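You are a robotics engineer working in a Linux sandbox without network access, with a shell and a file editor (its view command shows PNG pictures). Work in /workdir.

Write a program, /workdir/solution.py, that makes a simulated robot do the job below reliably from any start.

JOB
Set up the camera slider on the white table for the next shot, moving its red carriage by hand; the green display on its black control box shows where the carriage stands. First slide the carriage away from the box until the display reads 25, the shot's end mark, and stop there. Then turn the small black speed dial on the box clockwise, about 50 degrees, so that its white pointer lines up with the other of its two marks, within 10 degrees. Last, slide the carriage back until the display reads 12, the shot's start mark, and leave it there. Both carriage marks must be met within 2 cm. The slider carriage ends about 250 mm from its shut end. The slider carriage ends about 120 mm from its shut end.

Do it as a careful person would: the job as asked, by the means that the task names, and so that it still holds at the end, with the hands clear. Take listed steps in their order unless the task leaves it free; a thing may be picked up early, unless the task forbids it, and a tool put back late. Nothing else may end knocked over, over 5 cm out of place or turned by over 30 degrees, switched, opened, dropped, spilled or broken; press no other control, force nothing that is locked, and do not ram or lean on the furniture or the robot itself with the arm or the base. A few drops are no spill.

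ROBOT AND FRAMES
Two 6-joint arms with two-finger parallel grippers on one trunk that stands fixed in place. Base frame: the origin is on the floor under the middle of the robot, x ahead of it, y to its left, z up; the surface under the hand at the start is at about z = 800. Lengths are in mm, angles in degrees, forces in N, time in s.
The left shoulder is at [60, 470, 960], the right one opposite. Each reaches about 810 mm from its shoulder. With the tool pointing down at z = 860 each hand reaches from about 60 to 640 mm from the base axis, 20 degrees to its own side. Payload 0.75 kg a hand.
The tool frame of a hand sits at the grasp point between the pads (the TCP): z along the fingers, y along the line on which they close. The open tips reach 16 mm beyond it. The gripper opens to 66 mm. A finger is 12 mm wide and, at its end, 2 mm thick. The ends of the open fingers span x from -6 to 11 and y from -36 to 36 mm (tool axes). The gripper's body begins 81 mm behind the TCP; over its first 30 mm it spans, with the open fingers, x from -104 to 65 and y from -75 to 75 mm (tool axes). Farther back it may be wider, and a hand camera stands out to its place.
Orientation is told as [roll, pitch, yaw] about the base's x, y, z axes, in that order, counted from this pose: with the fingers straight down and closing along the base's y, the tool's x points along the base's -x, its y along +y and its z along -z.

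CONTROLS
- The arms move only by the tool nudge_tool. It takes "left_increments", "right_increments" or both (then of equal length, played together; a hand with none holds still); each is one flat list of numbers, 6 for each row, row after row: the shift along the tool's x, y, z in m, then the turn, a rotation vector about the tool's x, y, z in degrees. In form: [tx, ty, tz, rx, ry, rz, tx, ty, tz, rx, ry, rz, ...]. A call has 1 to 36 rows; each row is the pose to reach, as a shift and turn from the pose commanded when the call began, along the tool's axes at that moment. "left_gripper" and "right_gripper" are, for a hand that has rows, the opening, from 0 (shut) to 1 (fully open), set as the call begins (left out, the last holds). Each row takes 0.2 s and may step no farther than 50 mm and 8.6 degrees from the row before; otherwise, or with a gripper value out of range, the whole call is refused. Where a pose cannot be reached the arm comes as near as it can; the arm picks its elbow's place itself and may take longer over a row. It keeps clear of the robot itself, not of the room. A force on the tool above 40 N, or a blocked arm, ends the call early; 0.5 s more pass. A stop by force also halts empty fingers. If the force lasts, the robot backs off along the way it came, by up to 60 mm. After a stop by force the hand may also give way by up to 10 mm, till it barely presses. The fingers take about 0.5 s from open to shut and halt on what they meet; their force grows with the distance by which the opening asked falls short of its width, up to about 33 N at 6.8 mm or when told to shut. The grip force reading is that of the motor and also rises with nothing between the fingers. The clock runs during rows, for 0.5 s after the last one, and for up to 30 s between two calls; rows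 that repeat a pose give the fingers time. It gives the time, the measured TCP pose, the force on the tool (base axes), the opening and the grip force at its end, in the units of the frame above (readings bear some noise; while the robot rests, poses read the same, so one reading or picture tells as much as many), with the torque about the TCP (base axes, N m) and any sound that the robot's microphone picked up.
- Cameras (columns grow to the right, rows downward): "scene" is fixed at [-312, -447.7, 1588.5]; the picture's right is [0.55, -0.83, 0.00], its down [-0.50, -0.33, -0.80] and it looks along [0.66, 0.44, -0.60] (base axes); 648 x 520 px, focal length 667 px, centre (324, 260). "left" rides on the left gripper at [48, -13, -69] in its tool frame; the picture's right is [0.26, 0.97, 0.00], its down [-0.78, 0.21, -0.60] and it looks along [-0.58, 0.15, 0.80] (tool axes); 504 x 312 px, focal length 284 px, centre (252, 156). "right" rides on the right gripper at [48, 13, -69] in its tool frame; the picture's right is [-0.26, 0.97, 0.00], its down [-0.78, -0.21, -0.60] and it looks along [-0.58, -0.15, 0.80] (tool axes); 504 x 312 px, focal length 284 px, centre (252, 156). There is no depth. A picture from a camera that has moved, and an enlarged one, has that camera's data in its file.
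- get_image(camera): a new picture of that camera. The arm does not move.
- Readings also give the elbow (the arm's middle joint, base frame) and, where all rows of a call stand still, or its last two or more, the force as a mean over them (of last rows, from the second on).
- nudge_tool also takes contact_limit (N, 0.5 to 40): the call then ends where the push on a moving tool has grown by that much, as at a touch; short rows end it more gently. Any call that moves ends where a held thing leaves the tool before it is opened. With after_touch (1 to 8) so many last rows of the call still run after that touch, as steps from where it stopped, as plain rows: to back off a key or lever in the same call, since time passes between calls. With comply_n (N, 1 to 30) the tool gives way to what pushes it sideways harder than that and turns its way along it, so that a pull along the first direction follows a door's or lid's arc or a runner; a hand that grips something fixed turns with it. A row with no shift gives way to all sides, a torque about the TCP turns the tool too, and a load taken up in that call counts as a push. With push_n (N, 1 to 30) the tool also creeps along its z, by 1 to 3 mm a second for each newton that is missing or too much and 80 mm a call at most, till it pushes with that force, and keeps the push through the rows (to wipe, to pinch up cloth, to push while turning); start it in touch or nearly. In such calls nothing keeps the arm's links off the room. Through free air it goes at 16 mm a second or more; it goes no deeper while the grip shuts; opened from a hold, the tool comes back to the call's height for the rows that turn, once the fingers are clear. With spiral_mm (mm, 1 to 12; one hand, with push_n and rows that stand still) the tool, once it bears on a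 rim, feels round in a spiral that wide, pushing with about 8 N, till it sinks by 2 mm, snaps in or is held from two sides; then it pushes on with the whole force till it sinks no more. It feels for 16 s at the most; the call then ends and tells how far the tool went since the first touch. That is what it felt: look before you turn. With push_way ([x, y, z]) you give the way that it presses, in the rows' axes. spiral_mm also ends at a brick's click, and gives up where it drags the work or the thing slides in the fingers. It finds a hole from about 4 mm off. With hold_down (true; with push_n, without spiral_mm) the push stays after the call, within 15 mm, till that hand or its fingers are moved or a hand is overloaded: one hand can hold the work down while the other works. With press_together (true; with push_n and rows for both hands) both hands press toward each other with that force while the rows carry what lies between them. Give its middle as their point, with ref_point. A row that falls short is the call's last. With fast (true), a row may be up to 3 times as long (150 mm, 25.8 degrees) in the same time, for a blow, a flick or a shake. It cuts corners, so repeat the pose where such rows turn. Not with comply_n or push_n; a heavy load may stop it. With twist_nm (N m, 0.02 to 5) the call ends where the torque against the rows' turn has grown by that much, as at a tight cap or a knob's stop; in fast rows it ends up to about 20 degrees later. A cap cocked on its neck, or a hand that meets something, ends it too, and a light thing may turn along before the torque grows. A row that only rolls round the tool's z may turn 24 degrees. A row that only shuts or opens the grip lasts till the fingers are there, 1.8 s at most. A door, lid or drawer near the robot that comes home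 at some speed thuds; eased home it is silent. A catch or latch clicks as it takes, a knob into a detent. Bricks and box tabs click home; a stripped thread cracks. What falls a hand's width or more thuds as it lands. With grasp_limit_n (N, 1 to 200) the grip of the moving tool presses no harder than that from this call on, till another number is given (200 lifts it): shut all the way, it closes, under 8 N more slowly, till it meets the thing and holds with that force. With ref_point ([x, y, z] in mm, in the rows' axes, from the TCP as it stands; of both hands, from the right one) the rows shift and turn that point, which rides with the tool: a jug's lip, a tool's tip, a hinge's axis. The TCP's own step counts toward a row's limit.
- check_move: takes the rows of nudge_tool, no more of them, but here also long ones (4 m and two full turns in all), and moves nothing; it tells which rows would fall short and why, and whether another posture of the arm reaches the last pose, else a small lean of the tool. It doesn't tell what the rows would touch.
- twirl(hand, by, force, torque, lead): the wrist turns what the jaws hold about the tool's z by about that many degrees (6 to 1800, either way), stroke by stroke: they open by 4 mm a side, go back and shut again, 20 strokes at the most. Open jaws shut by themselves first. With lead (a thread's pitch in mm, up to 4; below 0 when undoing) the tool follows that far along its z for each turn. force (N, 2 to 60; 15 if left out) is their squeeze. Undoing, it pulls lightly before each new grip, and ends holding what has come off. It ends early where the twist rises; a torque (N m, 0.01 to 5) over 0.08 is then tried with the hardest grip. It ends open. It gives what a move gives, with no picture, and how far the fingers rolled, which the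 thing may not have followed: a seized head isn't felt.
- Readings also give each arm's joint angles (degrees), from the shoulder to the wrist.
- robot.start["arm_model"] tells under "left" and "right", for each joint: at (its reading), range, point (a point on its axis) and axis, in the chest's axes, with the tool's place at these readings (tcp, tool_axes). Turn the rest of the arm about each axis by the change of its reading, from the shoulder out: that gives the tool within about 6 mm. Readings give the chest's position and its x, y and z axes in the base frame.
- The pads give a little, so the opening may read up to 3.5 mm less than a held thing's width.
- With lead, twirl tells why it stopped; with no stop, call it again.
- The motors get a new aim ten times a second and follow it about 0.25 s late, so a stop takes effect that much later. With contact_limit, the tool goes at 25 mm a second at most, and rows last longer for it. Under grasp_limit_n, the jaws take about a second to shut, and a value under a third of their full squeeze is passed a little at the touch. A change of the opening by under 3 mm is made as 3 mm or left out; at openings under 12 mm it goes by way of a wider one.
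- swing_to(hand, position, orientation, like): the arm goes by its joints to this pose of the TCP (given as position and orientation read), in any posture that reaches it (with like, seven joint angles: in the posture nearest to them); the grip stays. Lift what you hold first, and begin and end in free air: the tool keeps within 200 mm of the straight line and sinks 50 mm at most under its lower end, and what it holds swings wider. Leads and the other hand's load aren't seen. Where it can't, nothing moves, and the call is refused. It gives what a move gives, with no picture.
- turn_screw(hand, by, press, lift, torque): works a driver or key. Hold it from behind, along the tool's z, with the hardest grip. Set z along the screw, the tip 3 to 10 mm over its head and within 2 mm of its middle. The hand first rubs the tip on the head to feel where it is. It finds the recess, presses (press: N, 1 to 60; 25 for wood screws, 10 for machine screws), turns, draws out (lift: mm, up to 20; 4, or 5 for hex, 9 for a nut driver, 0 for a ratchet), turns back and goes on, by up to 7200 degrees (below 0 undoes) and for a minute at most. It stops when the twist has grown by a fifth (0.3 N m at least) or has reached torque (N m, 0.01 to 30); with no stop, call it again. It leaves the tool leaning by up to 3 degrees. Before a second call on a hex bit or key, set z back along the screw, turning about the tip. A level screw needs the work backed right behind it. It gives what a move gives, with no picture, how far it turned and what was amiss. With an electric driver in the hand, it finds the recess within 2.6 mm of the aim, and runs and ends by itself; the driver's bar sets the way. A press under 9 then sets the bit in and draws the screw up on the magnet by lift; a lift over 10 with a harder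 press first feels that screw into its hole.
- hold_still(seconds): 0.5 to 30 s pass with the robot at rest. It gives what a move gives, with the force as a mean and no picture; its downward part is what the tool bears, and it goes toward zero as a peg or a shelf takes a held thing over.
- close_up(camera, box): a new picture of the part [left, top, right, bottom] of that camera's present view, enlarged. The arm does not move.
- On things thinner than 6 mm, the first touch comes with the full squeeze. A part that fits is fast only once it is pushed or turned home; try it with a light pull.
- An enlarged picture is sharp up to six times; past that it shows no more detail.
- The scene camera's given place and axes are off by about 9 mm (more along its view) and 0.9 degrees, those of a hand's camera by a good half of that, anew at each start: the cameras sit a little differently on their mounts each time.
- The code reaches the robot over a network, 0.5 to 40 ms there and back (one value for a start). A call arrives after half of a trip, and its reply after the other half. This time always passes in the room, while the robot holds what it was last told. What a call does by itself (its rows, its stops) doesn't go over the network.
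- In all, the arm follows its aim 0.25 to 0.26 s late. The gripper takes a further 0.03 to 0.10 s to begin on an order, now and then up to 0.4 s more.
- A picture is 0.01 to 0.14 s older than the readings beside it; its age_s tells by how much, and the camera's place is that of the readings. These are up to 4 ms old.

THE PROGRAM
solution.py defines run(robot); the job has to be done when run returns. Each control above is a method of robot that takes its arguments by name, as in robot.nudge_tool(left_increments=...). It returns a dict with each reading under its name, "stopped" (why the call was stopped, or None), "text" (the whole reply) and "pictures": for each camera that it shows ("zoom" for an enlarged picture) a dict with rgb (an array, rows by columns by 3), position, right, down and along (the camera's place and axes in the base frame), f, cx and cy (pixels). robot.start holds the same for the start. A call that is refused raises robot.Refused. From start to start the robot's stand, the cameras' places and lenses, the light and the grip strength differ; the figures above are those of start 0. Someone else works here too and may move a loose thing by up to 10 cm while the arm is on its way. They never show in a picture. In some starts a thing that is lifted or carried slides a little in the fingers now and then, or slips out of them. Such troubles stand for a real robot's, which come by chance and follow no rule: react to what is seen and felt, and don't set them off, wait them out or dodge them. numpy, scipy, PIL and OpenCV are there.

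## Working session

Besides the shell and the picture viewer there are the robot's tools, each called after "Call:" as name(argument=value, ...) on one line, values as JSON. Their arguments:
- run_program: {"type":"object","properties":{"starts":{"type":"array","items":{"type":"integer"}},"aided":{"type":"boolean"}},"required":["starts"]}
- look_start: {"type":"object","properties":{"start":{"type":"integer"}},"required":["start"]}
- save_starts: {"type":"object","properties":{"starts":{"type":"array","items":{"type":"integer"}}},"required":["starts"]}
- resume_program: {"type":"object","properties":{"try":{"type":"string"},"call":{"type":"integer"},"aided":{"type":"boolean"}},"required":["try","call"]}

Start 0 reads:
clock: 0.0
left_position: [300.5, 470.2, 1144.2]
left_orientation: [0.0, 0.5, -0.1]
left_ft_force: [0.6, 0.3, -0.2]
left_moment: [-0.02, 0.0, 0.0]
left_grip_width: 66.0
left_gripper_force: 0.1
left_joint angles: [-0.1, -20.0, 0.0, 94.2, 0.0, 106.3, -0.2]
left_elbow: [13.0, 470.1, 1262.1]
right_position: [288.0, -304.0, 1149.0]
right_orientation: [-0.3, 0.4, 0.0]
right_ft_force: [0.7, -0.6, -0.4]
right_moment: [0.0, 0.05, 0.02]
right_grip_width: 66.0
right_gripper_force: 0.0
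right_joint angles: [36.1, -12.1, 0.0, 86.0, 0.0, 106.6, 36.0]
right_elbow: [56.1, -473.0, 1265.9]
chest position: [0.0, 0.1, 960.1]
chest axes: [[1.0, -0.0002, 0.0], [0.0002, 1.0, 0.0], [0.0, 0.0, 1.0]]
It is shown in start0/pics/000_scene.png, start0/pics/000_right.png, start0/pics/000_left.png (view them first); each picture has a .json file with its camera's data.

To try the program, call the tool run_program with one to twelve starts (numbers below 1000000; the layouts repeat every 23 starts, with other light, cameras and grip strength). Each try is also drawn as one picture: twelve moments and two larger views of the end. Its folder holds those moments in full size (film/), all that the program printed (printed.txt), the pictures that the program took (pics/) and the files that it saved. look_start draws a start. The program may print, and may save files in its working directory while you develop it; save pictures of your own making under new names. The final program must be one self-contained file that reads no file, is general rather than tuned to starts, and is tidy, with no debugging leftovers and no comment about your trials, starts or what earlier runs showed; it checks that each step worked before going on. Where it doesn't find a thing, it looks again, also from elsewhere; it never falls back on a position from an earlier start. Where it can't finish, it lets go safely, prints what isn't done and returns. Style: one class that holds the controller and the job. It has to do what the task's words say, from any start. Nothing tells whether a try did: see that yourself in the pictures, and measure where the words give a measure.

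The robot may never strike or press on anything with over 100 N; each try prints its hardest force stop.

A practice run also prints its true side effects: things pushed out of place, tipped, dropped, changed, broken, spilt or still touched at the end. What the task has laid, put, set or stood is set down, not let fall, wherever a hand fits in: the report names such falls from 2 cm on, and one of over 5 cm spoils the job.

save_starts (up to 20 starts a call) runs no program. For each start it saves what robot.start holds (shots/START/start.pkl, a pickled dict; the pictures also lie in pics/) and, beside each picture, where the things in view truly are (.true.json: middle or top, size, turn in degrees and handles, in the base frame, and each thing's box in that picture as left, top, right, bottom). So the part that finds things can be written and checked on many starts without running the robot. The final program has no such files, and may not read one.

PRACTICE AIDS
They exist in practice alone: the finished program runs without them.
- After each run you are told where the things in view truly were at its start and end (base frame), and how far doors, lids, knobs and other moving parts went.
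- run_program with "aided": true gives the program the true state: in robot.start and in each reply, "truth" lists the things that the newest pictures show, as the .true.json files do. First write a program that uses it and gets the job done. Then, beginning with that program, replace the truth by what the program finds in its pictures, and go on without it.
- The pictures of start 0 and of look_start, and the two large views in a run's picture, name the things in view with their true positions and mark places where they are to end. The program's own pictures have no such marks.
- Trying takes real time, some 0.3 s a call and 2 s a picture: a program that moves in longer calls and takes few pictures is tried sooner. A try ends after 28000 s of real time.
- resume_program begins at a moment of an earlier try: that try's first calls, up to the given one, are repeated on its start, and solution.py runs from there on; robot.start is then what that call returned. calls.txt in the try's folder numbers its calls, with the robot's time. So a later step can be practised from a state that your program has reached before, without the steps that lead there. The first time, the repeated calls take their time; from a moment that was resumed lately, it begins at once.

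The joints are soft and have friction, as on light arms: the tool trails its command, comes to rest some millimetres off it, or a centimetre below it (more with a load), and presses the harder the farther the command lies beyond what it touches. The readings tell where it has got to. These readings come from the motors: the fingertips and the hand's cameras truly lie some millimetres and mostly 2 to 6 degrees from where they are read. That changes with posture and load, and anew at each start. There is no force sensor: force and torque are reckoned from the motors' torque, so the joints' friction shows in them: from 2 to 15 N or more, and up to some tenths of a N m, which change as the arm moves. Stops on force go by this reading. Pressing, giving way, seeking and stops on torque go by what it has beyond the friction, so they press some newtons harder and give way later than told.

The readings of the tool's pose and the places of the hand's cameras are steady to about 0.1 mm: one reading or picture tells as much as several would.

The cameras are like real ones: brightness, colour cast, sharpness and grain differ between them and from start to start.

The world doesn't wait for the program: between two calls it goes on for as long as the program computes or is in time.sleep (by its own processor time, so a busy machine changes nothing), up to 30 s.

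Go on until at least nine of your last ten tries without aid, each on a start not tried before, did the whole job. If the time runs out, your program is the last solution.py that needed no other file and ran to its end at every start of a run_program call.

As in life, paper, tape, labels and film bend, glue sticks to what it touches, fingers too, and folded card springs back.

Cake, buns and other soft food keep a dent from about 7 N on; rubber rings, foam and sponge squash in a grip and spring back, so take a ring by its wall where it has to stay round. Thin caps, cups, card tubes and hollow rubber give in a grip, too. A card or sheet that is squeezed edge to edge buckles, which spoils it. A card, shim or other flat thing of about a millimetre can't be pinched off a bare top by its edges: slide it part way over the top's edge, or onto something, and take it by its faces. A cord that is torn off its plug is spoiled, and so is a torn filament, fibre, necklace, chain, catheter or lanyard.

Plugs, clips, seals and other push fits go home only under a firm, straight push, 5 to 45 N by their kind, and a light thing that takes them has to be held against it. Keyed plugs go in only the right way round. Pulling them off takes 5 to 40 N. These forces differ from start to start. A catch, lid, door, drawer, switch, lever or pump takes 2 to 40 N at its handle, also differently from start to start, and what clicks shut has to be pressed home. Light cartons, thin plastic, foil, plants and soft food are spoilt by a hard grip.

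```bash
cd /workdir; ls -laR . | head -50; cat start0/pics/*.json
```

```text
.:
total 16
drwxr-xr-x  4 agent agent 4096 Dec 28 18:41 .
drwxr-xr-x 22 root  root  4096 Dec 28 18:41 ..
drwxr-xr-x  2 agent agent 4096 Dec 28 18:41 pics
drwxr-xr-x  3 agent agent 4096 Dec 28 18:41 start0

./pics:
total 8
drwxr-xr-x 2 agent agent 4096 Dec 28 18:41 .
drwxr-xr-x 4 agent agent 4096 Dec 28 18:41 ..

./start0:
total 12
drwxr-xr-x 3 agent agent 4096 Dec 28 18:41 .
drwxr-xr-x 4 agent agent 4096 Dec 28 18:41 ..
drwxr-xr-x 2 agent agent 4096 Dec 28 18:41 pics

./start0/pics:
total 876
drwxr-xr-x 2 agent agent   4096 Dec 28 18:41 .
drwxr-xr-x 3 agent agent   4096 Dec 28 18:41 ..
-rw-r--r-- 1 agent agent    193 Jan  1  1970 000_left.json
-rw-r--r-- 1 agent agent 203464 Jan  1  1970 000_left.png
-rw-r--r-- 1 agent agent    196 Jan  1  1970 000_right.json
-rw-r--r-- 1 agent agent 181990 Jan  1  1970 000_right.png
-rw-r--r-- 1 agent agent    197 Jan  1  1970 000_scene.json
-rw-r--r-- 1 agent agent 484421 Jan  1  1970 000_scene.png
{"position": [252.4, 458.1, 1214.1], "right": [-0.255, 0.9669, 0.0018], "down": [0.7811, 0.2049, 0.5898], "along": [0.57, 0.1518, -0.8075], "f": 284.2, "cx": 252.0, "cy": 156.0, "age_s": 0.108}{"position": [240.0, -291.7, 1219.5], "right": [0.256, 0.9666, -0.0078], "down": [0.78, -0.2018, 0.5923], "along": [0.5711, -0.1578, -0.8056], "f": 284.2, "cx": 252.0, "cy": 156.0, "age_s": 0.119}{"position": [-312.0, -447.7, 1588.5], "right": [0.5535, -0.8328, 0.0], "down": [-0.5026, -0.334, -0.7974], "along": [0.6641, 0.4414, -0.6034], "f": 666.6, "cx": 324.0, "cy": 260.0, "age_s": 0.123}
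```

View /workdir/start0/pics/000_scene.png

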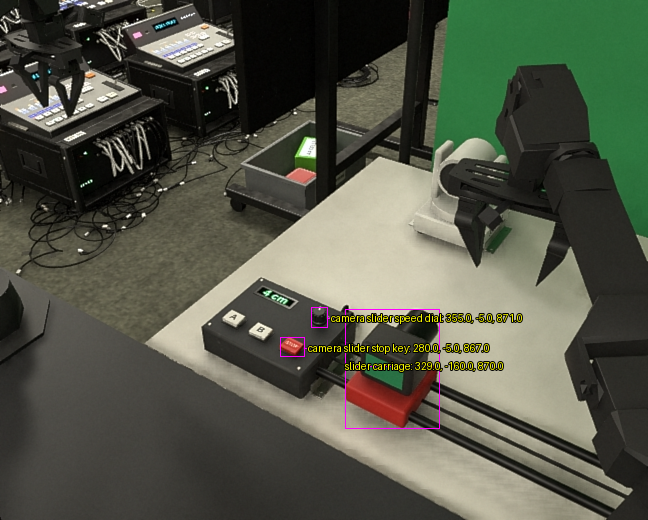

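View /workdir/start0/pics/000_right.png

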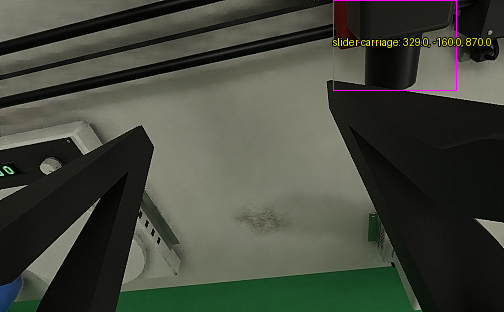

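View /workdir/start0/pics/000_left.png

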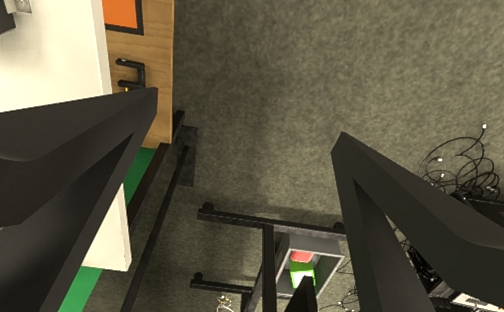

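Call:
save_starts(starts=[0,1,2,3,4,5,6,7,8,9,10,11,12,13,14,15,16,17,18,19])

```text
shots/0: start.pkl, pics/000_scene.true.json, pics/000_right.true.json, pics/000_left.true.json
shots/1: start.pkl, pics/000_scene.true.json, pics/000_right.true.json, pics/000_left.true.json
shots/2: start.pkl, pics/000_scene.true.json, pics/000_right.true.json, pics/000_left.true.json
shots/3: start.pkl, pics/000_scene.true.json, pics/000_right.true.json, pics/000_left.true.json
shots/4: start.pkl, pics/000_scene.true.json, pics/000_right.true.json, pics/000_left.true.json
shots/5: start.pkl, pics/000_scene.true.json, pics/000_right.true.json, pics/000_left.true.json
shots/6: start.pkl, pics/000_scene.true.json, pics/000_right.true.json, pics/000_left.true.json
shots/7: start.pkl, pics/000_scene.true.json, pics/000_right.true.json, pics/000_left.true.json
shots/8: start.pkl, pics/000_scene.true.json, pics/000_right.true.json, pics/000_left.true.json
shots/9: start.pkl, pics/000_scene.true.json, pics/000_right.true.json, pics/000_left.true.json
shots/10: start.pkl, pics/000_scene.true.json, pics/000_right.true.json, pics/000_left.true.json
shots/11: start.pkl, pics/000_scene.true.json, pics/000_right.true.json, pics/000_left.true.json
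shots/12: start.pkl, pics/000_scene.true.json, pics/000_right.true.json, pics/000_left.true.json
shots/13: start.pkl, pics/000_scene.true.json, pics/000_right.true.json, pics/000_left.true.json
shots/14: start.pkl, pics/000_scene.true.json, pics/000_right.true.json, pics/000_left.true.json
shots/15: start.pkl, pics/000_scene.true.json, pics/000_right.true.json, pics/000_left.true.json
shots/16: start.pkl, pics/000_scene.true.json, pics/000_right.true.json, pics/000_left.true.json
shots/17: start.pkl, pics/000_scene.true.json, pics/000_right.true.json, pics/000_left.true.json
shots/18: start.pkl, pics/000_scene.true.json, pics/000_right.true.json, pics/000_left.true.json
shots/19: start.pkl, pics/000_scene.true.json, pics/000_right.true.json, pics/000_left.true.json
```

```bash
cd /workdir; ls -R shots | head -40; nproc; free -g; python3 -c "import cv2, scipy, numpy, PIL; print(cv2.__version__, scipy.__version__, numpy.__version__, PIL.__version__)"; pip list 2>/dev/null
```

```text
shots:
0
1
10
11
12
13
14
15
16
17
18
19
2
3
4
5
6
7
8
9

shots/0:
pics
start.pkl

shots/0/pics:
000_left.json
000_left.png
000_left.true.json
000_right.json
000_right.png
000_right.true.json
000_scene.json
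000_scene.png
000_scene.true.json

shots/1:
pics
start.pkl
2
               total        used        free      shared  buff/cache   available
Mem:               3           0           3           0           0           3
Swap:              0           0           0
4.12.0 1.16.1 2.3.5 12.3.0
```

Call:
save_starts(starts=[20,21,22,23,24,25,26,27,28,29,30,31,32,33,34,35,36,37,38,39])

```text
shots/20: start.pkl, pics/000_scene.true.json, pics/000_right.true.json, pics/000_left.true.json
shots/21: start.pkl, pics/000_scene.true.json, pics/000_right.true.json, pics/000_left.true.json
shots/22: start.pkl, pics/000_scene.true.json, pics/000_right.true.json, pics/000_left.true.json
shots/23: start.pkl, pics/000_scene.true.json, pics/000_right.true.json, pics/000_left.true.json
shots/24: start.pkl, pics/000_scene.true.json, pics/000_right.true.json, pics/000_left.true.json
shots/25: start.pkl, pics/000_scene.true.json, pics/000_right.true.json, pics/000_left.true.json
shots/26: start.pkl, pics/000_scene.true.json, pics/000_right.true.json, pics/000_left.true.json
shots/27: start.pkl, pics/000_scene.true.json, pics/000_right.true.json, pics/000_left.true.json
shots/28: start.pkl, pics/000_scene.true.json, pics/000_right.true.json, pics/000_left.true.json
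shots/29: start.pkl, pics/000_scene.true.json, pics/000_right.true.json, pics/000_left.true.json
shots/30: start.pkl, pics/000_scene.true.json, pics/000_right.true.json, pics/000_left.true.json
shots/31: start.pkl, pics/000_scene.true.json, pics/000_right.true.json, pics/000_left.true.json
shots/32: start.pkl, pics/000_scene.true.json, pics/000_right.true.json, pics/000_left.true.json
shots/33: start.pkl, pics/000_scene.true.json, pics/000_right.true.json, pics/000_left.true.json
shots/34: start.pkl, pics/000_scene.true.json, pics/000_right.true.json, pics/000_left.true.json
shots/35: start.pkl, pics/000_scene.true.json, pics/000_right.true.json, pics/000_left.true.json
shots/36: start.pkl, pics/000_scene.true.json, pics/000_right.true.json, pics/000_left.true.json
shots/37: start.pkl, pics/000_scene.true.json, pics/000_right.true.json, pics/000_left.true.json
shots/38: start.pkl, pics/000_scene.true.json, pics/000_right.true.json, pics/000_left.true.json
shots/39: start.pkl, pics/000_scene.true.json, pics/000_right.true.json, pics/000_left.true.json
```

```bash
cd /workdir; cat shots/0/pics/*.true.json; python3 -c "
import pickle
d=pickle.load(open('shots/0/start.pkl','rb'))
for k,v in d.items():
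    if k=='pictures':
        for c,p in v.items(): print(c,{a:(b if a!='rgb' else b.shape) for a,b in p.items()})
    else: print(k,':',v)
"
```

```text
{"time_s": 0.0, "things": [{"name": "slider carriage", "centre": [329.0, -160.0, 870.0], "moves": "slides", "axis": [0.0, -1.0, 0.0], "now": 40.0, "shut_open": [0.0, 600.0]}, {"name": "camera slider speed dial", "centre": [355.0, -5.0, 871.0], "handles": [[355.0, -5.0, 876.0]], "moves": "turns", "axis": [0.0, 0.0, -1.0], "pivot": [355.0, -5.0, 860.0], "now": 0.0, "shut_open": [0.0, 50.0]}, {"name": "camera slider stop key", "centre": [280.0, -5.0, 867.0], "handles": [[280.0, -5.0, 870.0]], "moves": "slides", "axis": [0.0, 0.0, -1.0], "now": -0.0, "shut_open": [0.0, 3.0]}]}{"time_s": 0.0, "things": [{"name": "slider carriage", "centre": [329.0, -160.0, 870.0], "moves": "slides", "axis": [0.0, -1.0, 0.0], "now": 40.0, "shut_open": [0.0, 600.0], "box": [333, 0, 456, 90]}, {"name": "camera slider speed dial", "centre": [355.0, -5.0, 871.0], "handles": [[355.0, -5.0, 876.0]], "moves": "turns", "axis": [0.0, 0.0, -1.0], "pivot": [355.0, -5.0, 860.0], "now": 0.0, "shut_open": [0.0, 50.0]}, {"name": "camera slider stop key", "centre": [280.0, -5.0, 867.0], "handles": [[280.0, -5.0, 870.0]], "moves": "slides", "axis": [0.0, 0.0, -1.0], "now": -0.0, "shut_open": [0.0, 3.0]}]}{"time_s": 0.0, "things": [{"name": "slider carriage", "centre": [329.0, -160.0, 870.0], "moves": "slides", "axis": [0.0, -1.0, 0.0], "now": 40.0, "shut_open": [0.0, 600.0], "box": [345, 309, 439, 428]}, {"name": "camera slider speed dial", "centre": [355.0, -5.0, 871.0], "handles": [[355.0, -5.0, 876.0]], "moves": "turns", "axis": [0.0, 0.0, -1.0], "pivot": [355.0, -5.0, 860.0], "now": 0.0, "shut_open": [0.0, 50.0], "box": [311, 307, 327, 327]}, {"name": "camera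 slider stop key", "centre": [280.0, -5.0, 867.0], "handles": [[280.0, -5.0, 870.0]], "moves": "slides", "axis": [0.0, 0.0, -1.0], "now": -0.0, "shut_open": [0.0, 3.0], "box": [280, 337, 304, 356]}]}stopped : None
text : clock: 0.0
left_position: [300.5, 470.2, 1144.2]
left_orientation: [0.0, 0.5, -0.1]
left_ft_force: [0.6, 0.3, -0.2]
left_moment: [-0.02, 0.0, 0.0]
left_grip_width: 66.0
left_gripper_force: 0.1
left_joint angles: [-0.1, -20.0, 0.0, 94.2, 0.0, 106.3, -0.2]
left_elbow: [13.0, 470.1, 1262.1]
right_position: [288.0, -304.0, 1149.0]
right_orientation: [-0.3, 0.4, 0.0]
right_ft_force: [0.7, -0.6, -0.4]
right_moment: [0.0, 0.05, 0.02]
right_grip_width: 66.0
right_gripper_force: 0.0
right_joint angles: [36.1, -12.1, 0.0, 86.0, 0.0, 106.6, 36.0]
right_elbow: [56.1, -473.0, 1265.9]
chest position: [0.0, 0.1, 960.1]
chest axes: [[1.0, -0.0002, 0.0], [0.0002, 1.0, 0.0], [0.0, 0.0, 1.0]]
clock : 0.0
left_position : [300.5, 470.2, 1144.2]
left_orientation : [0.0, 0.5, -0.1]
left_ft_force : [0.6, 0.3, -0.2]
left_moment : [-0.02, 0.0, 0.0]
left_grip_width : 66.0
left_gripper_force : 0.1
left_joint angles : [-0.1, -20.0, 0.0, 94.2, 0.0, 106.3, -0.2]
left_elbow : [13.0, 470.1, 1262.1]
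right_position : [288.0, -304.0, 1149.0]
right_orientation : [-0.3, 0.4, 0.0]
right_ft_force : [0.7, -0.6, -0.4]
right_moment : [0.0, 0.05, 0.02]
right_grip_width : 66.0
right_gripper_force : 0.0
right_joint angles : [36.1, -12.1, 0.0, 86.0, 0.0, 106.6, 36.0]
right_elbow : [56.1, -473.0, 1265.9]
chest position : [0.0, 0.1, 960.1]
chest axes : [[1.0, -0.0002, 0.0], [0.0002, 1.0, 0.0], [0.0, 0.0, 1.0]]
scene {'position': array([-312. , -447.7, 1588.5]), 'right': array([ 0.5535, -0.8328,  0.    ]), 'down': array([-0.5026, -0.334 , -0.7974]), 'along': array([ 0.6641,  0.4414, -0.6034]), 'f': 666.6, 'cx': 324.0, 'cy': 260.0, 'age_s': 0.123, 'rgb': (520, 648, 3)}
right {'position': array([ 240. , -291.7, 1219.5]), 'right': array([ 0.256 ,  0.9666, -0.0078]), 'down': array([ 0.78  , -0.2018,  0.5923]), 'along': array([ 0.5711, -0.1578, -0.8056]), 'f': 284.2, 'cx': 252.0, 'cy': 156.0, 'age_s': 0.119, 'rgb': (312, 504, 3)}
left {'position': array([ 252.4,  458.1, 1214.1]), 'right': array([-0.255 ,  0.9669,  0.0018]), 'down': array([0.7811, 0.2049, 0.5898]), 'along': array([ 0.57  ,  0.1518, -0.8075]), 'f': 284.2, 'cx': 252.0, 'cy': 156.0, 'age_s': 0.108, 'rgb': (312, 504, 3)}
arm_model : {'left': {'at': [-0.09, -20.04, 0.0, 94.23, 0.02, 106.31, -0.19], 'range': [[-175.0, 175.0], [-104.0, 70.0], [0.0, 0.0], [2.0, 178.0], [-175.0, 175.0], [-105.0, 126.0], [-175.0, 175.0]], 'point': [[60.0, 470.0, -48.1], [60.0, 470.0, 0.0], [60.0, 470.0, 0.0], [13.2, 469.9, 302.2], [205.6, 470.2, 356.7], [301.8, 470.4, 384.0], [300.9, 470.3, 279.2]], 'axis': [[0.0, 0.0, -1.0], [-0.0015, 1.0, 0.0], [0.0, 0.0, 0.0], [-0.0015, 1.0, 0.0], [-0.9622, -0.0014, -0.2724], [-0.0014, 1.0, -0.0003], [0.0087, 0.0003, 1.0]], 'slides': [False, False, False, False, False, False, False], 'tcp': [300.2, 470.3, 184.2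], 'tool_axes': [[-1.0, 0.0011, 0.0079], [0.0011, 1.0, -0.0003], [-0.0079, -0.0003, -1.0]]}, 'right': {'at': [36.07, -12.06, 0.0, 86.03, -0.03, 106.56, 36.01], 'range': [[-175.0, 175.0], [-104.0, 70.0], [0.0, 0.0], [2.0, 178.0], [-175.0, 175.0], [-105.0, 126.0], [-175.0, 175.0]], 'point': [[60.0, -470.0, -48.0], [60.0, -470.0, 0.0], [60.0, -470.0, 0.0], [56.4, -472.6, 305.8], [211.8, -359.4, 361.1], [289.5, -302.9, 388.7], [288.7, -303.5, 283.9]], 'axis': [[0.0, 0.0, 1.0], [-0.5887, 0.8083, 0.0], [0.0, 0.0, 0.0], [-0.5887, 0.8083, 0.0], [0.7769, 0.5658, 0.2762], [-0.5886, 0.8084, -0.0005], [-0.0072, -0.0058, -1.0]], 'slides': [False, False, False, False, False, False, False], 'tcp': [288.1, -304.0, 188.9], 'tool_axes': [[-1.0, 0.0, 0.0064], [0.0, 1.0, -0.0058], [-0.0064, -0.0058, -1.0]]}}
```

```bash
cd /workdir; python3 -c "
import pickle,json,numpy as np
from PIL import Image, ImageDraw
for s in range(40):
    d=pickle.load(open(f'shots/{s}/start.pkl','rb'))
    t=json.load(open(f'shots/{s}/pics/000_scene.true.json'))['things']
    print(s,d['left_position'],d['right_position'],d['pictures']['scene']['position'],d['pictures']['scene']['f'],d['pictures']['right']['f'])
    for x in t: print('    ',x['name'],x['centre'],x.get('axis'),x.get('now'),x.get('shut_open'),x.get('box'))
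for k in range(0,24,6):
    im=Image.new('RGB',(648*3,520*2))
    for i in range(6):
        a=Image.open(f'shots/{k+i}/pics/000_scene.png').convert('RGB'); ImageDraw.Draw(a).text((5,5),str(k+i),fill=(255,255,0))
        im.paste(a,(648*(i%3),520*(i//3)))
    im.save(f'm{k}.png')
"
```

```text
0 [300.5, 470.2, 1144.2] [288.0, -304.0, 1149.0] [-312.  -447.7 1588.5] 666.6 284.2
     slider carriage [329.0, -160.0, 870.0] [0.0, -1.0, 0.0] 40.0 [0.0, 600.0] [345, 309, 439, 428]
     camera slider speed dial [355.0, -5.0, 871.0] [0.0, 0.0, -1.0] 0.0 [0.0, 50.0] [311, 307, 327, 327]
     camera slider stop key [280.0, -5.0, 867.0] [0.0, 0.0, -1.0] -0.0 [0.0, 3.0] [280, 337, 304, 356]
1 [285.0, 55.9, 1100.7] [300.9, -187.0, 1102.0] [ 722.8  152.2 1526.6] 714.3 284.2
     slider carriage [329.0, -60.0, 870.0] [0.0, -1.0, 0.0] 40.0 [0.0, 600.0] [221, 305, 343, 441]
     camera slider speed dial [355.0, 95.0, 871.0] [0.0, 0.0, -1.0] 0.0 [0.0, 50.0] [393, 427, 418, 458]
     camera slider stop key [280.0, 95.0, 867.0] [0.0, 0.0, -1.0] -0.0 [0.0, 3.0] [412, 374, 445, 402]
     camera slider far end key [280.0, 155.0, 867.0] [0.0, 0.0, -1.0] -0.0 [0.0, 3.0] [465, 393, 498, 422]
     camera slider start end key [280.0, 210.0, 867.0] [0.0, 0.0, -1.0] -0.0 [0.0, 3.0] [516, 411, 550, 442]
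2 [289.0, 32.0, 1099.2] [268.2, -231.2, 1154.7] [ 712.2 -453.  1481.8] 613.5 284.2
     slider carriage [329.0, -110.0, 870.0] [0.0, -1.0, 0.0] 40.0 [0.0, 600.0] [293, 334, 415, 460]
     camera slider speed dial [355.0, 45.0, 871.0] [0.0, 0.0, -1.0] 0.0 [0.0, 50.0] [444, 340, 464, 363]
     camera slider stop key [280.0, 45.0, 867.0] [0.0, 0.0, -1.0] -0.0 [0.0, 3.0] [402, 314, 428, 334]
     camera slider far end key [280.0, 105.0, 867.0] [0.0, 0.0, -1.0] -0.0 [0.0, 3.0] [432, 297, 458, 316]
     camera slider start end key [280.0, 160.0, 867.0] [0.0, 0.0, -1.0] -0.0 [0.0, 3.0] [458, 283, 483, 301]
3 [396.7, 469.7, 1100.0] [289.3, -356.1, 1103.4] [-267.6 -299.3 1710.2] 656.0 284.2
     slider carriage [329.0, -160.0, 870.0] [0.0, -1.0, 0.0] 40.0 [0.0, 600.0] [354, 279, 438, 397]
     camera slider speed dial [355.0, -5.0, 871.0] [0.0, 0.0, -1.0] 0.0 [0.0, 50.0] [308, 283, 323, 302]
     camera slider stop key [280.0, -5.0, 867.0] [0.0, 0.0, -1.0] -0.0 [0.0, 3.0] [284, 319, 307, 338]
     camera slider start end key [280.0, 110.0, 867.0] [0.0, 0.0, -1.0] -0.0 [0.0, 3.0] [219, 295, 243, 313]
4 [278.1, 83.3, 1100.6] [304.6, -181.4, 1102.1] [-155.6 -387.1 1595.4] 646.7 284.2
     slider carriage [329.0, -60.0, 870.0] [0.0, -1.0, 0.0] 40.0 [0.0, 600.0] [335, 265, 442, 388]
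     camera slider speed dial [355.0, 95.0, 871.0] [0.0, 0.0, -1.0] 0.0 [0.0, 50.0] [314, 249, 331, 269]
     camera slider stop key [280.0, 95.0, 867.0] [0.0, 0.0, -1.0] -0.0 [0.0, 3.0] [276, 278, 301, 298]
     camera slider far end key [280.0, 155.0, 867.0] [0.0, 0.0, -1.0] -0.0 [0.0, 3.0] [249, 259, 272, 278]
     camera slider start end key [280.0, 210.0, 867.0] [0.0, 0.0, -1.0] -0.0 [0.0, 3.0] [225, 242, 248, 261]
5 [300.1, 469.9, 1158.4] [298.9, -293.8, 1170.7] [ 856.1 -358.8 1493.8] 620.4 284.2
     slider carriage [329.0, -110.0, 870.0] [0.0, -1.0, 0.0] 40.0 [0.0, 600.0] [212, 330, 312, 446]
     camera slider speed dial [355.0, 45.0, 871.0] [0.0, 0.0, -1.0] 0.0 [0.0, 50.0] [359, 342, 377, 364]
     camera slider start end key [280.0, 160.0, 867.0] [0.0, 0.0, -1.0] -0.0 [0.0, 3.0] [387, 292, 411, 308]
6 [300.5, 470.0, 1157.8] [250.9, -334.6, 1198.7] [-197.8 -354.3 1747.5] 647.2 284.2
     slider carriage [329.0, -160.0, 870.0] [0.0, -1.0, 0.0] 40.0 [0.0, 600.0] [355, 290, 444, 402]
     camera slider speed dial [355.0, -5.0, 871.0] [0.0, 0.0, -1.0] 0.0 [0.0, 50.0] [324, 280, 338, 299]
7 [280.9, 74.3, 1099.7] [340.6, -243.2, 1102.2] [ 706.3 -411.4 1475.2] 619.4 284.2
     slider carriage [329.0, -60.0, 870.0] [0.0, -1.0, 0.0] 40.0 [0.0, 600.0] [302, 321, 422, 443]
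     camera slider speed dial [355.0, 95.0, 871.0] [0.0, 0.0, -1.0] 0.0 [0.0, 50.0] [449, 328, 469, 350]
     camera slider stop key [280.0, 95.0, 867.0] [0.0, 0.0, -1.0] -0.0 [0.0, 3.0] [408, 302, 434, 321]
     camera slider far end key [280.0, 155.0, 867.0] [0.0, 0.0, -1.0] -0.0 [0.0, 3.0] [437, 287, 462, 305]
     camera slider start end key [280.0, 210.0, 867.0] [0.0, 0.0, -1.0] -0.0 [0.0, 3.0] [463, 273, 487, 290]
8 [287.5, 42.1, 1100.2] [347.8, -276.7, 1101.4] [ 692.2 -110.7 1622.2] 714.3 284.2
     slider carriage [329.0, -110.0, 870.0] [0.0, -1.0, 0.0] 40.0 [0.0, 600.0] [270, 350, 358, 472]
     camera slider speed dial [355.0, 45.0, 871.0] [0.0, 0.0, -1.0] 0.0 [0.0, 50.0] [439, 409, 462, 436]
     camera slider stop key [280.0, 45.0, 867.0] [0.0, 0.0, -1.0] -0.0 [0.0, 3.0] [429, 356, 456, 376]
     camera slider far end key [280.0, 105.0, 867.0] [0.0, 0.0, -1.0] -0.0 [0.0, 3.0] [478, 356, 506, 376]
     camera slider start end key [280.0, 160.0, 867.0] [0.0, 0.0, -1.0] -0.0 [0.0, 3.0] [523, 356, 552, 375]
     product turntable speed dial [465.0, -635.0, 861.0] [0.0, 0.0, -1.0] 0.0 [0.0, 100.0] None
9 [396.6, 470.3, 1096.4] [326.1, -407.3, 1102.6] [ 752.8 -528.8 2057.9] 714.3 284.2
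     slider carriage [329.0, -160.0, 870.0] [0.0, -1.0, 0.0] 40.0 [0.0, 600.0] [309, 315, 393, 398]
     camera slider speed dial [355.0, -5.0, 871.0] [0.0, 0.0, -1.0] 0.0 [0.0, 50.0] [418, 310, 432, 326]
     product turntable speed dial [465.0, -685.0, 861.0] [0.0, 0.0, -1.0] 0.0 [0.0, 100.0] None
     camera slider start end key [280.0, 110.0, 867.0] [0.0, 0.0, -1.0] -0.0 [0.0, 3.0] [433, 252, 452, 269]
10 [278.2, 82.5, 1100.2] [307.6, -176.3, 1101.8] [ -45.3  339.8 1591.7] 714.3 284.2
     slider carriage [329.0, -60.0, 870.0] [0.0, -1.0, 0.0] 40.0 [0.0, 600.0] [211, 244, 341, 377]
     camera slider speed dial [355.0, 95.0, 871.0] [0.0, 0.0, -1.0] 0.0 [0.0, 50.0] [162, 368, 186, 395]
     camera slider stop key [280.0, 95.0, 867.0] [0.0, 0.0, -1.0] -0.0 [0.0, 3.0] [207, 403, 240, 435]
     camera slider far end key [280.0, 155.0, 867.0] [0.0, 0.0, -1.0] -0.0 [0.0, 3.0] [168, 443, 203, 478]
     camera slider start end key [280.0, 210.0, 867.0] [0.0, 0.0, -1.0] -0.0 [0.0, 3.0] [138, 483, 166, 517]
11 [287.2, 44.9, 1100.0] [313.0, -278.0, 1130.5] [ 657.4  316.2 1471.2] 714.3 284.2
     slider carriage [329.0, -110.0, 870.0] [0.0, -1.0, 0.0] 40.0 [0.0, 600.0] [168, 306, 314, 447]
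     camera slider speed dial [355.0, 45.0, 871.0] [0.0, 0.0, -1.0] 0.0 [0.0, 50.0] [319, 454, 345, 486]
     camera slider stop key [280.0, 45.0, 867.0] [0.0, 0.0, -1.0] -0.0 [0.0, 3.0] [362, 411, 397, 442]
     camera slider far end key [280.0, 105.0, 867.0] [0.0, 0.0, -1.0] -0.0 [0.0, 3.0] [407, 443, 445, 476]
     camera slider start end key [280.0, 160.0, 867.0] [0.0, 0.0, -1.0] -0.0 [0.0, 3.0] [453, 474, 492, 511]
12 [300.4, 469.5, 1158.4] [294.7, -296.9, 1166.2] [ 892.5  294.1 1621. ] 512.6 284.2
     slider carriage [329.0, -160.0, 870.0] [0.0, -1.0, 0.0] 40.0 [0.0, 600.0] [151, 291, 227, 365]
     camera slider speed dial [355.0, -5.0, 871.0] [0.0, 0.0, -1.0] 0.0 [0.0, 50.0] [249, 349, 263, 365]
     camera slider stop key [280.0, -5.0, 867.0] [0.0, 0.0, -1.0] -0.0 [0.0, 3.0] [262, 323, 280, 337]
13 [282.3, 66.4, 1100.5] [302.6, -184.4, 1101.5] [ 790.2  149.6 1443. ] 714.3 284.2
     slider carriage [329.0, -60.0, 870.0] [0.0, -1.0, 0.0] 40.0 [0.0, 600.0] [246, 345, 370, 490]
     camera slider speed dial [355.0, 95.0, 871.0] [0.0, 0.0, -1.0] 0.0 [0.0, 50.0] [432, 465, 459, 499]
     camera slider stop key [280.0, 95.0, 867.0] [0.0, 0.0, -1.0] -0.0 [0.0, 3.0] [447, 413, 480, 441]
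     camera slider far end key [280.0, 155.0, 867.0] [0.0, 0.0, -1.0] -0.0 [0.0, 3.0] [505, 430, 539, 459]
     camera slider start end key [280.0, 210.0, 867.0] [0.0, 0.0, -1.0] -0.0 [0.0, 3.0] [561, 447, 596, 477]
14 [288.2, 36.2, 1099.8] [376.9, -323.5, 1102.8] [ 685.  -424.5 1534. ] 591.2 284.2
     slider carriage [329.0, -110.0, 870.0] [0.0, -1.0, 0.0] 40.0 [0.0, 600.0] [277, 322, 394, 442]
     camera slider speed dial [355.0, 45.0, 871.0] [0.0, 0.0, -1.0] 0.0 [0.0, 50.0] [417, 320, 436, 342]
     camera slider stop key [280.0, 45.0, 867.0] [0.0, 0.0, -1.0] -0.0 [0.0, 3.0] [377, 294, 401, 314]
     camera slider far end key [280.0, 105.0, 867.0] [0.0, 0.0, -1.0] -0.0 [0.0, 3.0] [404, 276, 428, 295]
     camera slider start end key [280.0, 160.0, 867.0] [0.0, 0.0, -1.0] -0.0 [0.0, 3.0] [428, 260, 451, 278]
     product turntable speed dial [465.0, -635.0, 861.0] [0.0, 0.0, -1.0] 0.0 [0.0, 100.0] None
15 [285.4, 53.0, 1099.9] [311.0, -170.3, 1102.0] [ 913.2  481.4 1660.9] 714.3 284.2
     slider carriage [329.0, -60.0, 870.0] [0.0, -1.0, 0.0] 40.0 [0.0, 600.0] [228, 301, 328, 401]
     camera slider speed dial [355.0, 95.0, 871.0] [0.0, 0.0, -1.0] 0.0 [0.0, 50.0] [339, 396, 357, 419]
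     camera slider stop key [280.0, 95.0, 867.0] [0.0, 0.0, -1.0] -0.0 [0.0, 3.0] [366, 369, 391, 389]
     camera slider far end key [280.0, 155.0, 867.0] [0.0, 0.0, -1.0] -0.0 [0.0, 3.0] [399, 387, 425, 409]
     camera slider start end key [280.0, 210.0, 867.0] [0.0, 0.0, -1.0] -0.0 [0.0, 3.0] [432, 406, 458, 428]
16 [396.7, 469.7, 1097.1] [340.1, -319.7, 1102.7] [ 888.5  324.3 1600.9] 714.3 284.2
     slider carriage [329.0, -110.0, 870.0] [0.0, -1.0, 0.0] 40.0 [0.0, 600.0] [227, 293, 332, 402]
     camera slider speed dial [355.0, 45.0, 871.0] [0.0, 0.0, -1.0] 0.0 [0.0, 50.0] [355, 391, 375, 415]
     camera slider start end key [280.0, 160.0, 867.0] [0.0, 0.0, -1.0] -0.0 [0.0, 3.0] [456, 392, 484, 415]
     product turntable speed dial [465.0, -635.0, 861.0] [0.0, 0.0, -1.0] 0.0 [0.0, 100.0] None
     camera slider stop key [280.0, 45.0, 867.0] [0.0, 0.0, -1.0] -0.0 [0.0, 3.0] [379, 358, 405, 379]
     camera slider far end key [280.0, 105.0, 867.0] [0.0, 0.0, -1.0] -0.0 [0.0, 3.0] [418, 375, 446, 398]
17 [285.6, 52.3, 1100.6] [334.8, -251.9, 1101.8] [ 763.   539.2 1752.3] 714.3 284.2
     slider carriage [329.0, -60.0, 870.0] [0.0, -1.0, 0.0] 40.0 [0.0, 600.0] [226, 283, 327, 380]
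     camera slider speed dial [355.0, 95.0, 871.0] [0.0, 0.0, -1.0] 0.0 [0.0, 50.0] [322, 388, 340, 410]
     camera slider stop key [280.0, 95.0, 867.0] [0.0, 0.0, -1.0] -0.0 [0.0, 3.0] [355, 363, 379, 384]
     camera slider far end key [280.0, 155.0, 867.0] [0.0, 0.0, -1.0] -0.0 [0.0, 3.0] [383, 386, 408, 409]
     camera slider start end key [280.0, 210.0, 867.0] [0.0, 0.0, -1.0] -0.0 [0.0, 3.0] [410, 409, 436, 433]
     product turntable speed dial [465.0, -585.0, 861.0] [0.0, 0.0, -1.0] 0.0 [0.0, 100.0] [40, 204, 58, 221]
18 [285.4, 52.2, 1100.1] [298.7, -292.6, 1129.9] [ 909.3 -733.7 1615.9] 714.3 284.2
     slider carriage [329.0, -110.0, 870.0] [0.0, -1.0, 0.0] 40.0 [0.0, 600.0] [313, 325, 413, 424]
     camera slider speed dial [355.0, 45.0, 871.0] [0.0, 0.0, -1.0] 0.0 [0.0, 50.0] [429, 329, 444, 347]
     camera slider stop key [280.0, 45.0, 867.0] [0.0, 0.0, -1.0] -0.0 [0.0, 3.0] [393, 313, 414, 328]
     camera slider far end key [280.0, 105.0, 867.0] [0.0, 0.0, -1.0] -0.0 [0.0, 3.0] [415, 300, 435, 314]
     camera slider start end key [280.0, 160.0, 867.0] [0.0, 0.0, -1.0] -0.0 [0.0, 3.0] [434, 288, 454, 301]
19 [300.2, 469.9, 1150.8] [310.1, -281.6, 1154.1] [ 836.2  333.  1639.6] 539.7 284.2
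     slider carriage [329.0, -110.0, 870.0] [0.0, -1.0, 0.0] 40.0 [0.0, 600.0] [161, 302, 245, 385]
     camera slider speed dial [355.0, 45.0, 871.0] [0.0, 0.0, -1.0] 0.0 [0.0, 50.0] [266, 370, 281, 389]
     camera slider start end key [280.0, 160.0, 867.0] [0.0, 0.0, -1.0] -0.0 [0.0, 3.0] [342, 359, 363, 376]
     camera slider stop key [280.0, 45.0, 867.0] [0.0, 0.0, -1.0] -0.0 [0.0, 3.0] [282, 341, 302, 356]
20 [286.1, 51.1, 1100.3] [363.2, -343.8, 1102.0] [ 687.5 -528.8 1432.9] 610.5 284.2
     slider carriage [329.0, -110.0, 870.0] [0.0, -1.0, 0.0] 40.0 [0.0, 600.0] [304, 326, 428, 448]
     camera slider speed dial [355.0, 45.0, 871.0] [0.0, 0.0, -1.0] 0.0 [0.0, 50.0] [442, 327, 461, 349]
     camera slider stop key [280.0, 45.0, 867.0] [0.0, 0.0, -1.0] -0.0 [0.0, 3.0] [399, 307, 423, 325]
     camera slider far end key [280.0, 105.0, 867.0] [0.0, 0.0, -1.0] -0.0 [0.0, 3.0] [424, 290, 447, 308]
     camera slider start end key [280.0, 160.0, 867.0] [0.0, 0.0, -1.0] -0.0 [0.0, 3.0] [445, 276, 468, 292]
     product turntable speed dial [465.0, -635.0, 861.0] [0.0, 0.0, -1.0] 0.0 [0.0, 100.0] None
21 [396.9, 470.4, 1098.8] [331.9, -255.3, 1102.2] [-338.3 -423.  1492.6] 714.3 284.2
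     slider carriage [329.0, -110.0, 870.0] [0.0, -1.0, 0.0] 40.0 [0.0, 600.0] [321, 311, 423, 441]
     camera slider speed dial [355.0, 45.0, 871.0] [0.0, 0.0, -1.0] 0.0 [0.0, 50.0] [281, 315, 298, 337]
     camera slider stop key [280.0, 45.0, 867.0] [0.0, 0.0, -1.0] -0.0 [0.0, 3.0] [246, 348, 273, 367]
     camera slider start end key [280.0, 160.0, 867.0] [0.0, 0.0, -1.0] -0.0 [0.0, 3.0] [181, 323, 208, 340]
     camera slider far end key [280.0, 105.0, 867.0] [0.0, 0.0, -1.0] -0.0 [0.0, 3.0] [212, 335, 238, 353]
22 [285.2, 55.2, 1100.7] [291.6, -300.3, 1158.2] [ 825.6 -748.1 1691.4] 714.3 284.2
     slider carriage [329.0, -110.0, 870.0] [0.0, -1.0, 0.0] 40.0 [0.0, 600.0] [320, 312, 422, 411]
     camera slider speed dial [355.0, 45.0, 871.0] [0.0, 0.0, -1.0] 0.0 [0.0, 50.0] [432, 309, 448, 327]
     camera slider stop key [280.0, 45.0, 867.0] [0.0, 0.0, -1.0] -0.0 [0.0, 3.0] [395, 293, 415, 309]
     camera slider far end key [280.0, 105.0, 867.0] [0.0, 0.0, -1.0] -0.0 [0.0, 3.0] [415, 277, 436, 292]
     camera slider start end key [280.0, 160.0, 867.0] [0.0, 0.0, -1.0] -0.0 [0.0, 3.0] [434, 264, 453, 278]
23 [300.5, 470.2, 1157.6] [254.4, -332.6, 1184.1] [-357.6 -356.1 1617.4] 672.7 284.2
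     slider carriage [329.0, -160.0, 870.0] [0.0, -1.0, 0.0] 40.0 [0.0, 600.0] [380, 317, 470, 438]
     camera slider speed dial [355.0, -5.0, 871.0] [0.0, 0.0, -1.0] 0.0 [0.0, 50.0] [338, 318, 353, 338]
24 [280.2, 76.6, 1101.1] [299.1, -189.8, 1101.7] [ 688.8  288.5 1473.2] 714.3 284.2
     slider carriage [329.0, -60.0, 870.0] [0.0, -1.0, 0.0] 40.0 [0.0, 600.0] [178, 313, 325, 460]
     camera slider speed dial [355.0, 95.0, 871.0] [0.0, 0.0, -1.0] 0.0 [0.0, 50.0] [347, 461, 374, 495]
     camera slider stop key [280.0, 95.0, 867.0] [0.0, 0.0, -1.0] -0.0 [0.0, 3.0] [383, 411, 420, 443]
     camera slider far end key [280.0, 155.0, 867.0] [0.0, 0.0, -1.0] -0.0 [0.0, 3.0] [435, 441, 473, 475]
     camera slider start end key [280.0, 210.0, 867.0] [0.0, 0.0, -1.0] -0.0 [0.0, 3.0] [486, 470, 526, 506]
25 [300.5, 470.7, 1157.5] [296.1, -295.8, 1185.4] [ 788.5  311.8 1691. ] 540.5 284.2
     slider carriage [329.0, -110.0, 870.0] [0.0, -1.0, 0.0] 40.0 [0.0, 600.0] [164, 295, 246, 374]
     camera slider speed dial [355.0, 45.0, 871.0] [0.0, 0.0, -1.0] 0.0 [0.0, 50.0] [267, 362, 282, 380]
     camera slider start end key [280.0, 160.0, 867.0] [0.0, 0.0, -1.0] -0.0 [0.0, 3.0] [341, 349, 361, 366]
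26 [300.4, 469.9, 1158.5] [291.8, -300.4, 1180.6] [-471.  -262.3 2054. ] 714.3 284.2
     slider carriage [329.0, -160.0, 870.0] [0.0, -1.0, 0.0] 40.0 [0.0, 600.0] [387, 261, 451, 353]
     camera slider speed dial [355.0, -5.0, 871.0] [0.0, 0.0, -1.0] 0.0 [0.0, 50.0] [345, 267, 358, 283]
     camera slider stop key [280.0, -5.0, 867.0] [0.0, 0.0, -1.0] -0.0 [0.0, 3.0] [330, 298, 348, 313]
27 [273.8, 95.8, 1100.5] [311.4, -169.9, 1101.5] [-147.  -371.2 1610.2] 636.8 284.2
     slider carriage [329.0, -60.0, 870.0] [0.0, -1.0, 0.0] 40.0 [0.0, 600.0] [333, 279, 438, 401]
     camera slider speed dial [355.0, 95.0, 871.0] [0.0, 0.0, -1.0] 0.0 [0.0, 50.0] [312, 261, 328, 282]
     camera slider stop key [280.0, 95.0, 867.0] [0.0, 0.0, -1.0] -0.0 [0.0, 3.0] [274, 291, 299, 311]
     camera slider far end key [280.0, 155.0, 867.0] [0.0, 0.0, -1.0] -0.0 [0.0, 3.0] [247, 271, 271, 291]
     camera slider start end key [280.0, 210.0, 867.0] [0.0, 0.0, -1.0] -0.0 [0.0, 3.0] [223, 254, 247, 273]
28 [396.9, 470.2, 1119.6] [357.4, -300.0, 1122.5] [ 861.6 -653.7 1830.1] 714.3 284.2
     slider carriage [329.0, -110.0, 870.0] [0.0, -1.0, 0.0] 40.0 [0.0, 600.0] [253, 313, 346, 406]
     camera slider speed dial [355.0, 45.0, 871.0] [0.0, 0.0, -1.0] 0.0 [0.0, 50.0] [361, 305, 375, 323]
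     camera slider start end key [280.0, 160.0, 867.0] [0.0, 0.0, -1.0] -0.0 [0.0, 3.0] [366, 255, 385, 270]
     camera slider stop key [280.0, 45.0, 867.0] [0.0, 0.0, -1.0] -0.0 [0.0, 3.0] [327, 287, 346, 304]
     product turntable speed dial [465.0, -635.0, 861.0] [0.0, 0.0, -1.0] 0.0 [0.0, 100.0] None
29 [396.7, 470.0, 1097.5] [332.7, -312.0, 1102.8] [-240.2 -355.8 1697.8] 688.0 284.2
     slider carriage [329.0, -160.0, 870.0] [0.0, -1.0, 0.0] 40.0 [0.0, 600.0] [349, 293, 441, 417]
     camera slider speed dial [355.0, -5.0, 871.0] [0.0, 0.0, -1.0] 0.0 [0.0, 50.0] [308, 291, 324, 312]
     camera slider stop key [280.0, -5.0, 867.0] [0.0, 0.0, -1.0] -0.0 [0.0, 3.0] [279, 327, 304, 347]
     camera slider start end key [280.0, 110.0, 867.0] [0.0, 0.0, -1.0] -0.0 [0.0, 3.0] [216, 299, 240, 318]
     camera slider far end key [280.0, 55.0, 867.0] [0.0, 0.0, -1.0] -0.0 [0.0, 3.0] [245, 312, 270, 332]
30 [276.9, 87.3, 1100.2] [309.9, -171.5, 1101.5] [ 733.1  251.2 1451. ] 714.3 284.2
     slider carriage [329.0, -60.0, 870.0] [0.0, -1.0, 0.0] 40.0 [0.0, 600.0] [210, 308, 349, 454]
     camera slider speed dial [355.0, 95.0, 871.0] [0.0, 0.0, -1.0] 0.0 [0.0, 50.0] [385, 445, 412, 479]
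     camera slider stop key [280.0, 95.0, 867.0] [0.0, 0.0, -1.0] -0.0 [0.0, 3.0] [414, 397, 450, 427]
     camera slider far end key [280.0, 155.0, 867.0] [0.0, 0.0, -1.0] -0.0 [0.0, 3.0] [468, 422, 506, 454]
     camera slider start end key [280.0, 210.0, 867.0] [0.0, 0.0, -1.0] -0.0 [0.0, 3.0] [522, 446, 560, 480]
31 [287.8, 41.1, 1100.2] [343.5, -238.9, 1101.6] [-198.6 -400.6 1585.5] 714.3 284.2
     slider carriage [329.0, -110.0, 870.0] [0.0, -1.0, 0.0] 40.0 [0.0, 600.0] [307, 289, 415, 426]
     camera slider speed dial [355.0, 45.0, 871.0] [0.0, 0.0, -1.0] 0.0 [0.0, 50.0] [272, 283, 290, 306]
     camera slider stop key [280.0, 45.0, 867.0] [0.0, 0.0, -1.0] -0.0 [0.0, 3.0] [234, 319, 262, 341]
     camera slider far end key [280.0, 105.0, 867.0] [0.0, 0.0, -1.0] -0.0 [0.0, 3.0] [200, 301, 227, 322]
     camera slider start end key [280.0, 160.0, 867.0] [0.0, 0.0, -1.0] -0.0 [0.0, 3.0] [171, 286, 198, 306]
32 [396.8, 470.4, 1096.3] [338.9, -440.2, 1102.5] [-141.7 -468.8 1734.1] 703.8 284.2
     slider carriage [329.0, -160.0, 870.0] [0.0, -1.0, 0.0] 40.0 [0.0, 600.0] [319, 299, 421, 420]
     camera slider speed dial [355.0, -5.0, 871.0] [0.0, 0.0, -1.0] 0.0 [0.0, 50.0] [297, 281, 313, 301]
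     product turntable speed dial [465.0, -685.0, 861.0] [0.0, 0.0, -1.0] 0.0 [0.0, 100.0] None
     camera slider start end key [280.0, 110.0, 867.0] [0.0, 0.0, -1.0] -0.0 [0.0, 3.0] [209, 274, 232, 294]
33 [283.0, 66.0, 1099.6] [258.9, -130.9, 1121.9] [ 642.  -303.  1600.2] 618.2 284.2
     slider carriage [329.0, -60.0, 870.0] [0.0, -1.0, 0.0] 40.0 [0.0, 600.0] [307, 334, 420, 450]
     camera slider speed dial [355.0, 95.0, 871.0] [0.0, 0.0, -1.0] 0.0 [0.0, 50.0] [458, 339, 478, 361]
     camera slider stop key [280.0, 95.0, 867.0] [0.0, 0.0, -1.0] -0.0 [0.0, 3.0] [420, 303, 447, 325]
     camera slider far end key [280.0, 155.0, 867.0] [0.0, 0.0, -1.0] -0.0 [0.0, 3.0] [453, 285, 479, 306]
     camera slider start end key [280.0, 210.0, 867.0] [0.0, 0.0, -1.0] -0.0 [0.0, 3.0] [481, 270, 507, 290]
34 [396.3, 469.5, 1098.2] [336.1, -249.2, 1101.5] [ 950.4  348.9 1502.5] 585.1 284.2
     slider carriage [329.0, -110.0, 870.0] [0.0, -1.0, 0.0] 40.0 [0.0, 600.0] [145, 317, 236, 407]
     camera slider speed dial [355.0, 45.0, 871.0] [0.0, 0.0, -1.0] 0.0 [0.0, 50.0] [262, 382, 278, 403]
     camera slider stop key [280.0, 45.0, 867.0] [0.0, 0.0, -1.0] -0.0 [0.0, 3.0] [277, 357, 299, 372]
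     camera slider start end key [280.0, 160.0, 867.0] [0.0, 0.0, -1.0] -0.0 [0.0, 3.0] [344, 372, 366, 388]
     camera slider far end key [280.0, 105.0, 867.0] [0.0, 0.0, -1.0] -0.0 [0.0, 3.0] [312, 364, 334, 380]
35 [397.0, 469.4, 1098.4] [291.0, -339.1, 1102.7] [ 858.4  204.1 1701.9] 513.7 284.2
     slider carriage [329.0, -160.0, 870.0] [0.0, -1.0, 0.0] 40.0 [0.0, 600.0] [169, 294, 240, 366]
     camera slider speed dial [355.0, -5.0, 871.0] [0.0, 0.0, -1.0] 0.0 [0.0, 50.0] [267, 348, 281, 365]
     camera slider stop key [280.0, -5.0, 867.0] [0.0, 0.0, -1.0] -0.0 [0.0, 3.0] [277, 320, 295, 334]
     camera slider start end key [280.0, 110.0, 867.0] [0.0, 0.0, -1.0] -0.0 [0.0, 3.0] [333, 332, 351, 346]
36 [285.3, 51.0, 1100.6] [296.2, -194.7, 1101.5] [ 797.8    5.2 1486.1] 714.3 284.2
     slider carriage [329.0, -60.0, 870.0] [0.0, -1.0, 0.0] 40.0 [0.0, 600.0] [269, 322, 375, 456]
     camera slider speed dial [355.0, 95.0, 871.0] [0.0, 0.0, -1.0] 0.0 [0.0, 50.0] [457, 412, 484, 443]
     camera slider stop key [280.0, 95.0, 867.0] [0.0, 0.0, -1.0] -0.0 [0.0, 3.0] [456, 361, 485, 384]
     camera slider far end key [280.0, 155.0, 867.0] [0.0, 0.0, -1.0] -0.0 [0.0, 3.0] [512, 368, 542, 391]
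     camera slider start end key [280.0, 210.0, 867.0] [0.0, 0.0, -1.0] -0.0 [0.0, 3.0] [563, 374, 595, 398]
37 [288.7, 33.6, 1099.7] [326.1, -262.7, 1102.6] [ 677.7 -120.7 1633.9] 714.3 284.2
     slider carriage [329.0, -110.0, 870.0] [0.0, -1.0, 0.0] 40.0 [0.0, 600.0] [272, 354, 361, 476]
     camera slider speed dial [355.0, 45.0, 871.0] [0.0, 0.0, -1.0] 0.0 [0.0, 50.0] [439, 405, 462, 432]
     camera slider stop key [280.0, 45.0, 867.0] [0.0, 0.0, -1.0] -0.0 [0.0, 3.0] [426, 352, 454, 373]
     camera slider far end key [280.0, 105.0, 867.0] [0.0, 0.0, -1.0] -0.0 [0.0, 3.0] [474, 349, 503, 369]
     camera slider start end key [280.0, 160.0, 867.0] [0.0, 0.0, -1.0] -0.0 [0.0, 3.0] [518, 346, 548, 367]
38 [275.3, 91.3, 1101.1] [314.1, -163.7, 1101.8] [ 586.3 -402.  1590.1] 587.2 284.2
     slider carriage [329.0, -60.0, 870.0] [0.0, -1.0, 0.0] 40.0 [0.0, 600.0] [312, 318, 427, 428]
     camera slider speed dial [355.0, 95.0, 871.0] [0.0, 0.0, -1.0] 0.0 [0.0, 50.0] [442, 309, 460, 330]
     camera slider stop key [280.0, 95.0, 867.0] [0.0, 0.0, -1.0] -0.0 [0.0, 3.0] [402, 282, 425, 302]
     camera slider far end key [280.0, 155.0, 867.0] [0.0, 0.0, -1.0] -0.0 [0.0, 3.0] [426, 263, 449, 282]
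     camera slider start end key [280.0, 210.0, 867.0] [0.0, 0.0, -1.0] -0.0 [0.0, 3.0] [448, 246, 470, 264]
39 [397.1, 469.9, 1134.8] [310.7, -279.8, 1140.5] [-344.5 -425.3 1480.9] 714.3 284.2
     slider carriage [329.0, -110.0, 870.0] [0.0, -1.0, 0.0] 40.0 [0.0, 600.0] [319, 327, 423, 459]
     camera slider speed dial [355.0, 45.0, 871.0] [0.0, 0.0, -1.0] 0.0 [0.0, 50.0] [279, 331, 297, 354]
     camera slider stop key [280.0, 45.0, 867.0] [0.0, 0.0, -1.0] -0.0 [0.0, 3.0] [244, 364, 271, 383]
     camera slider start end key [280.0, 160.0, 867.0] [0.0, 0.0, -1.0] -0.0 [0.0, 3.0] [179, 339, 205, 356]
```

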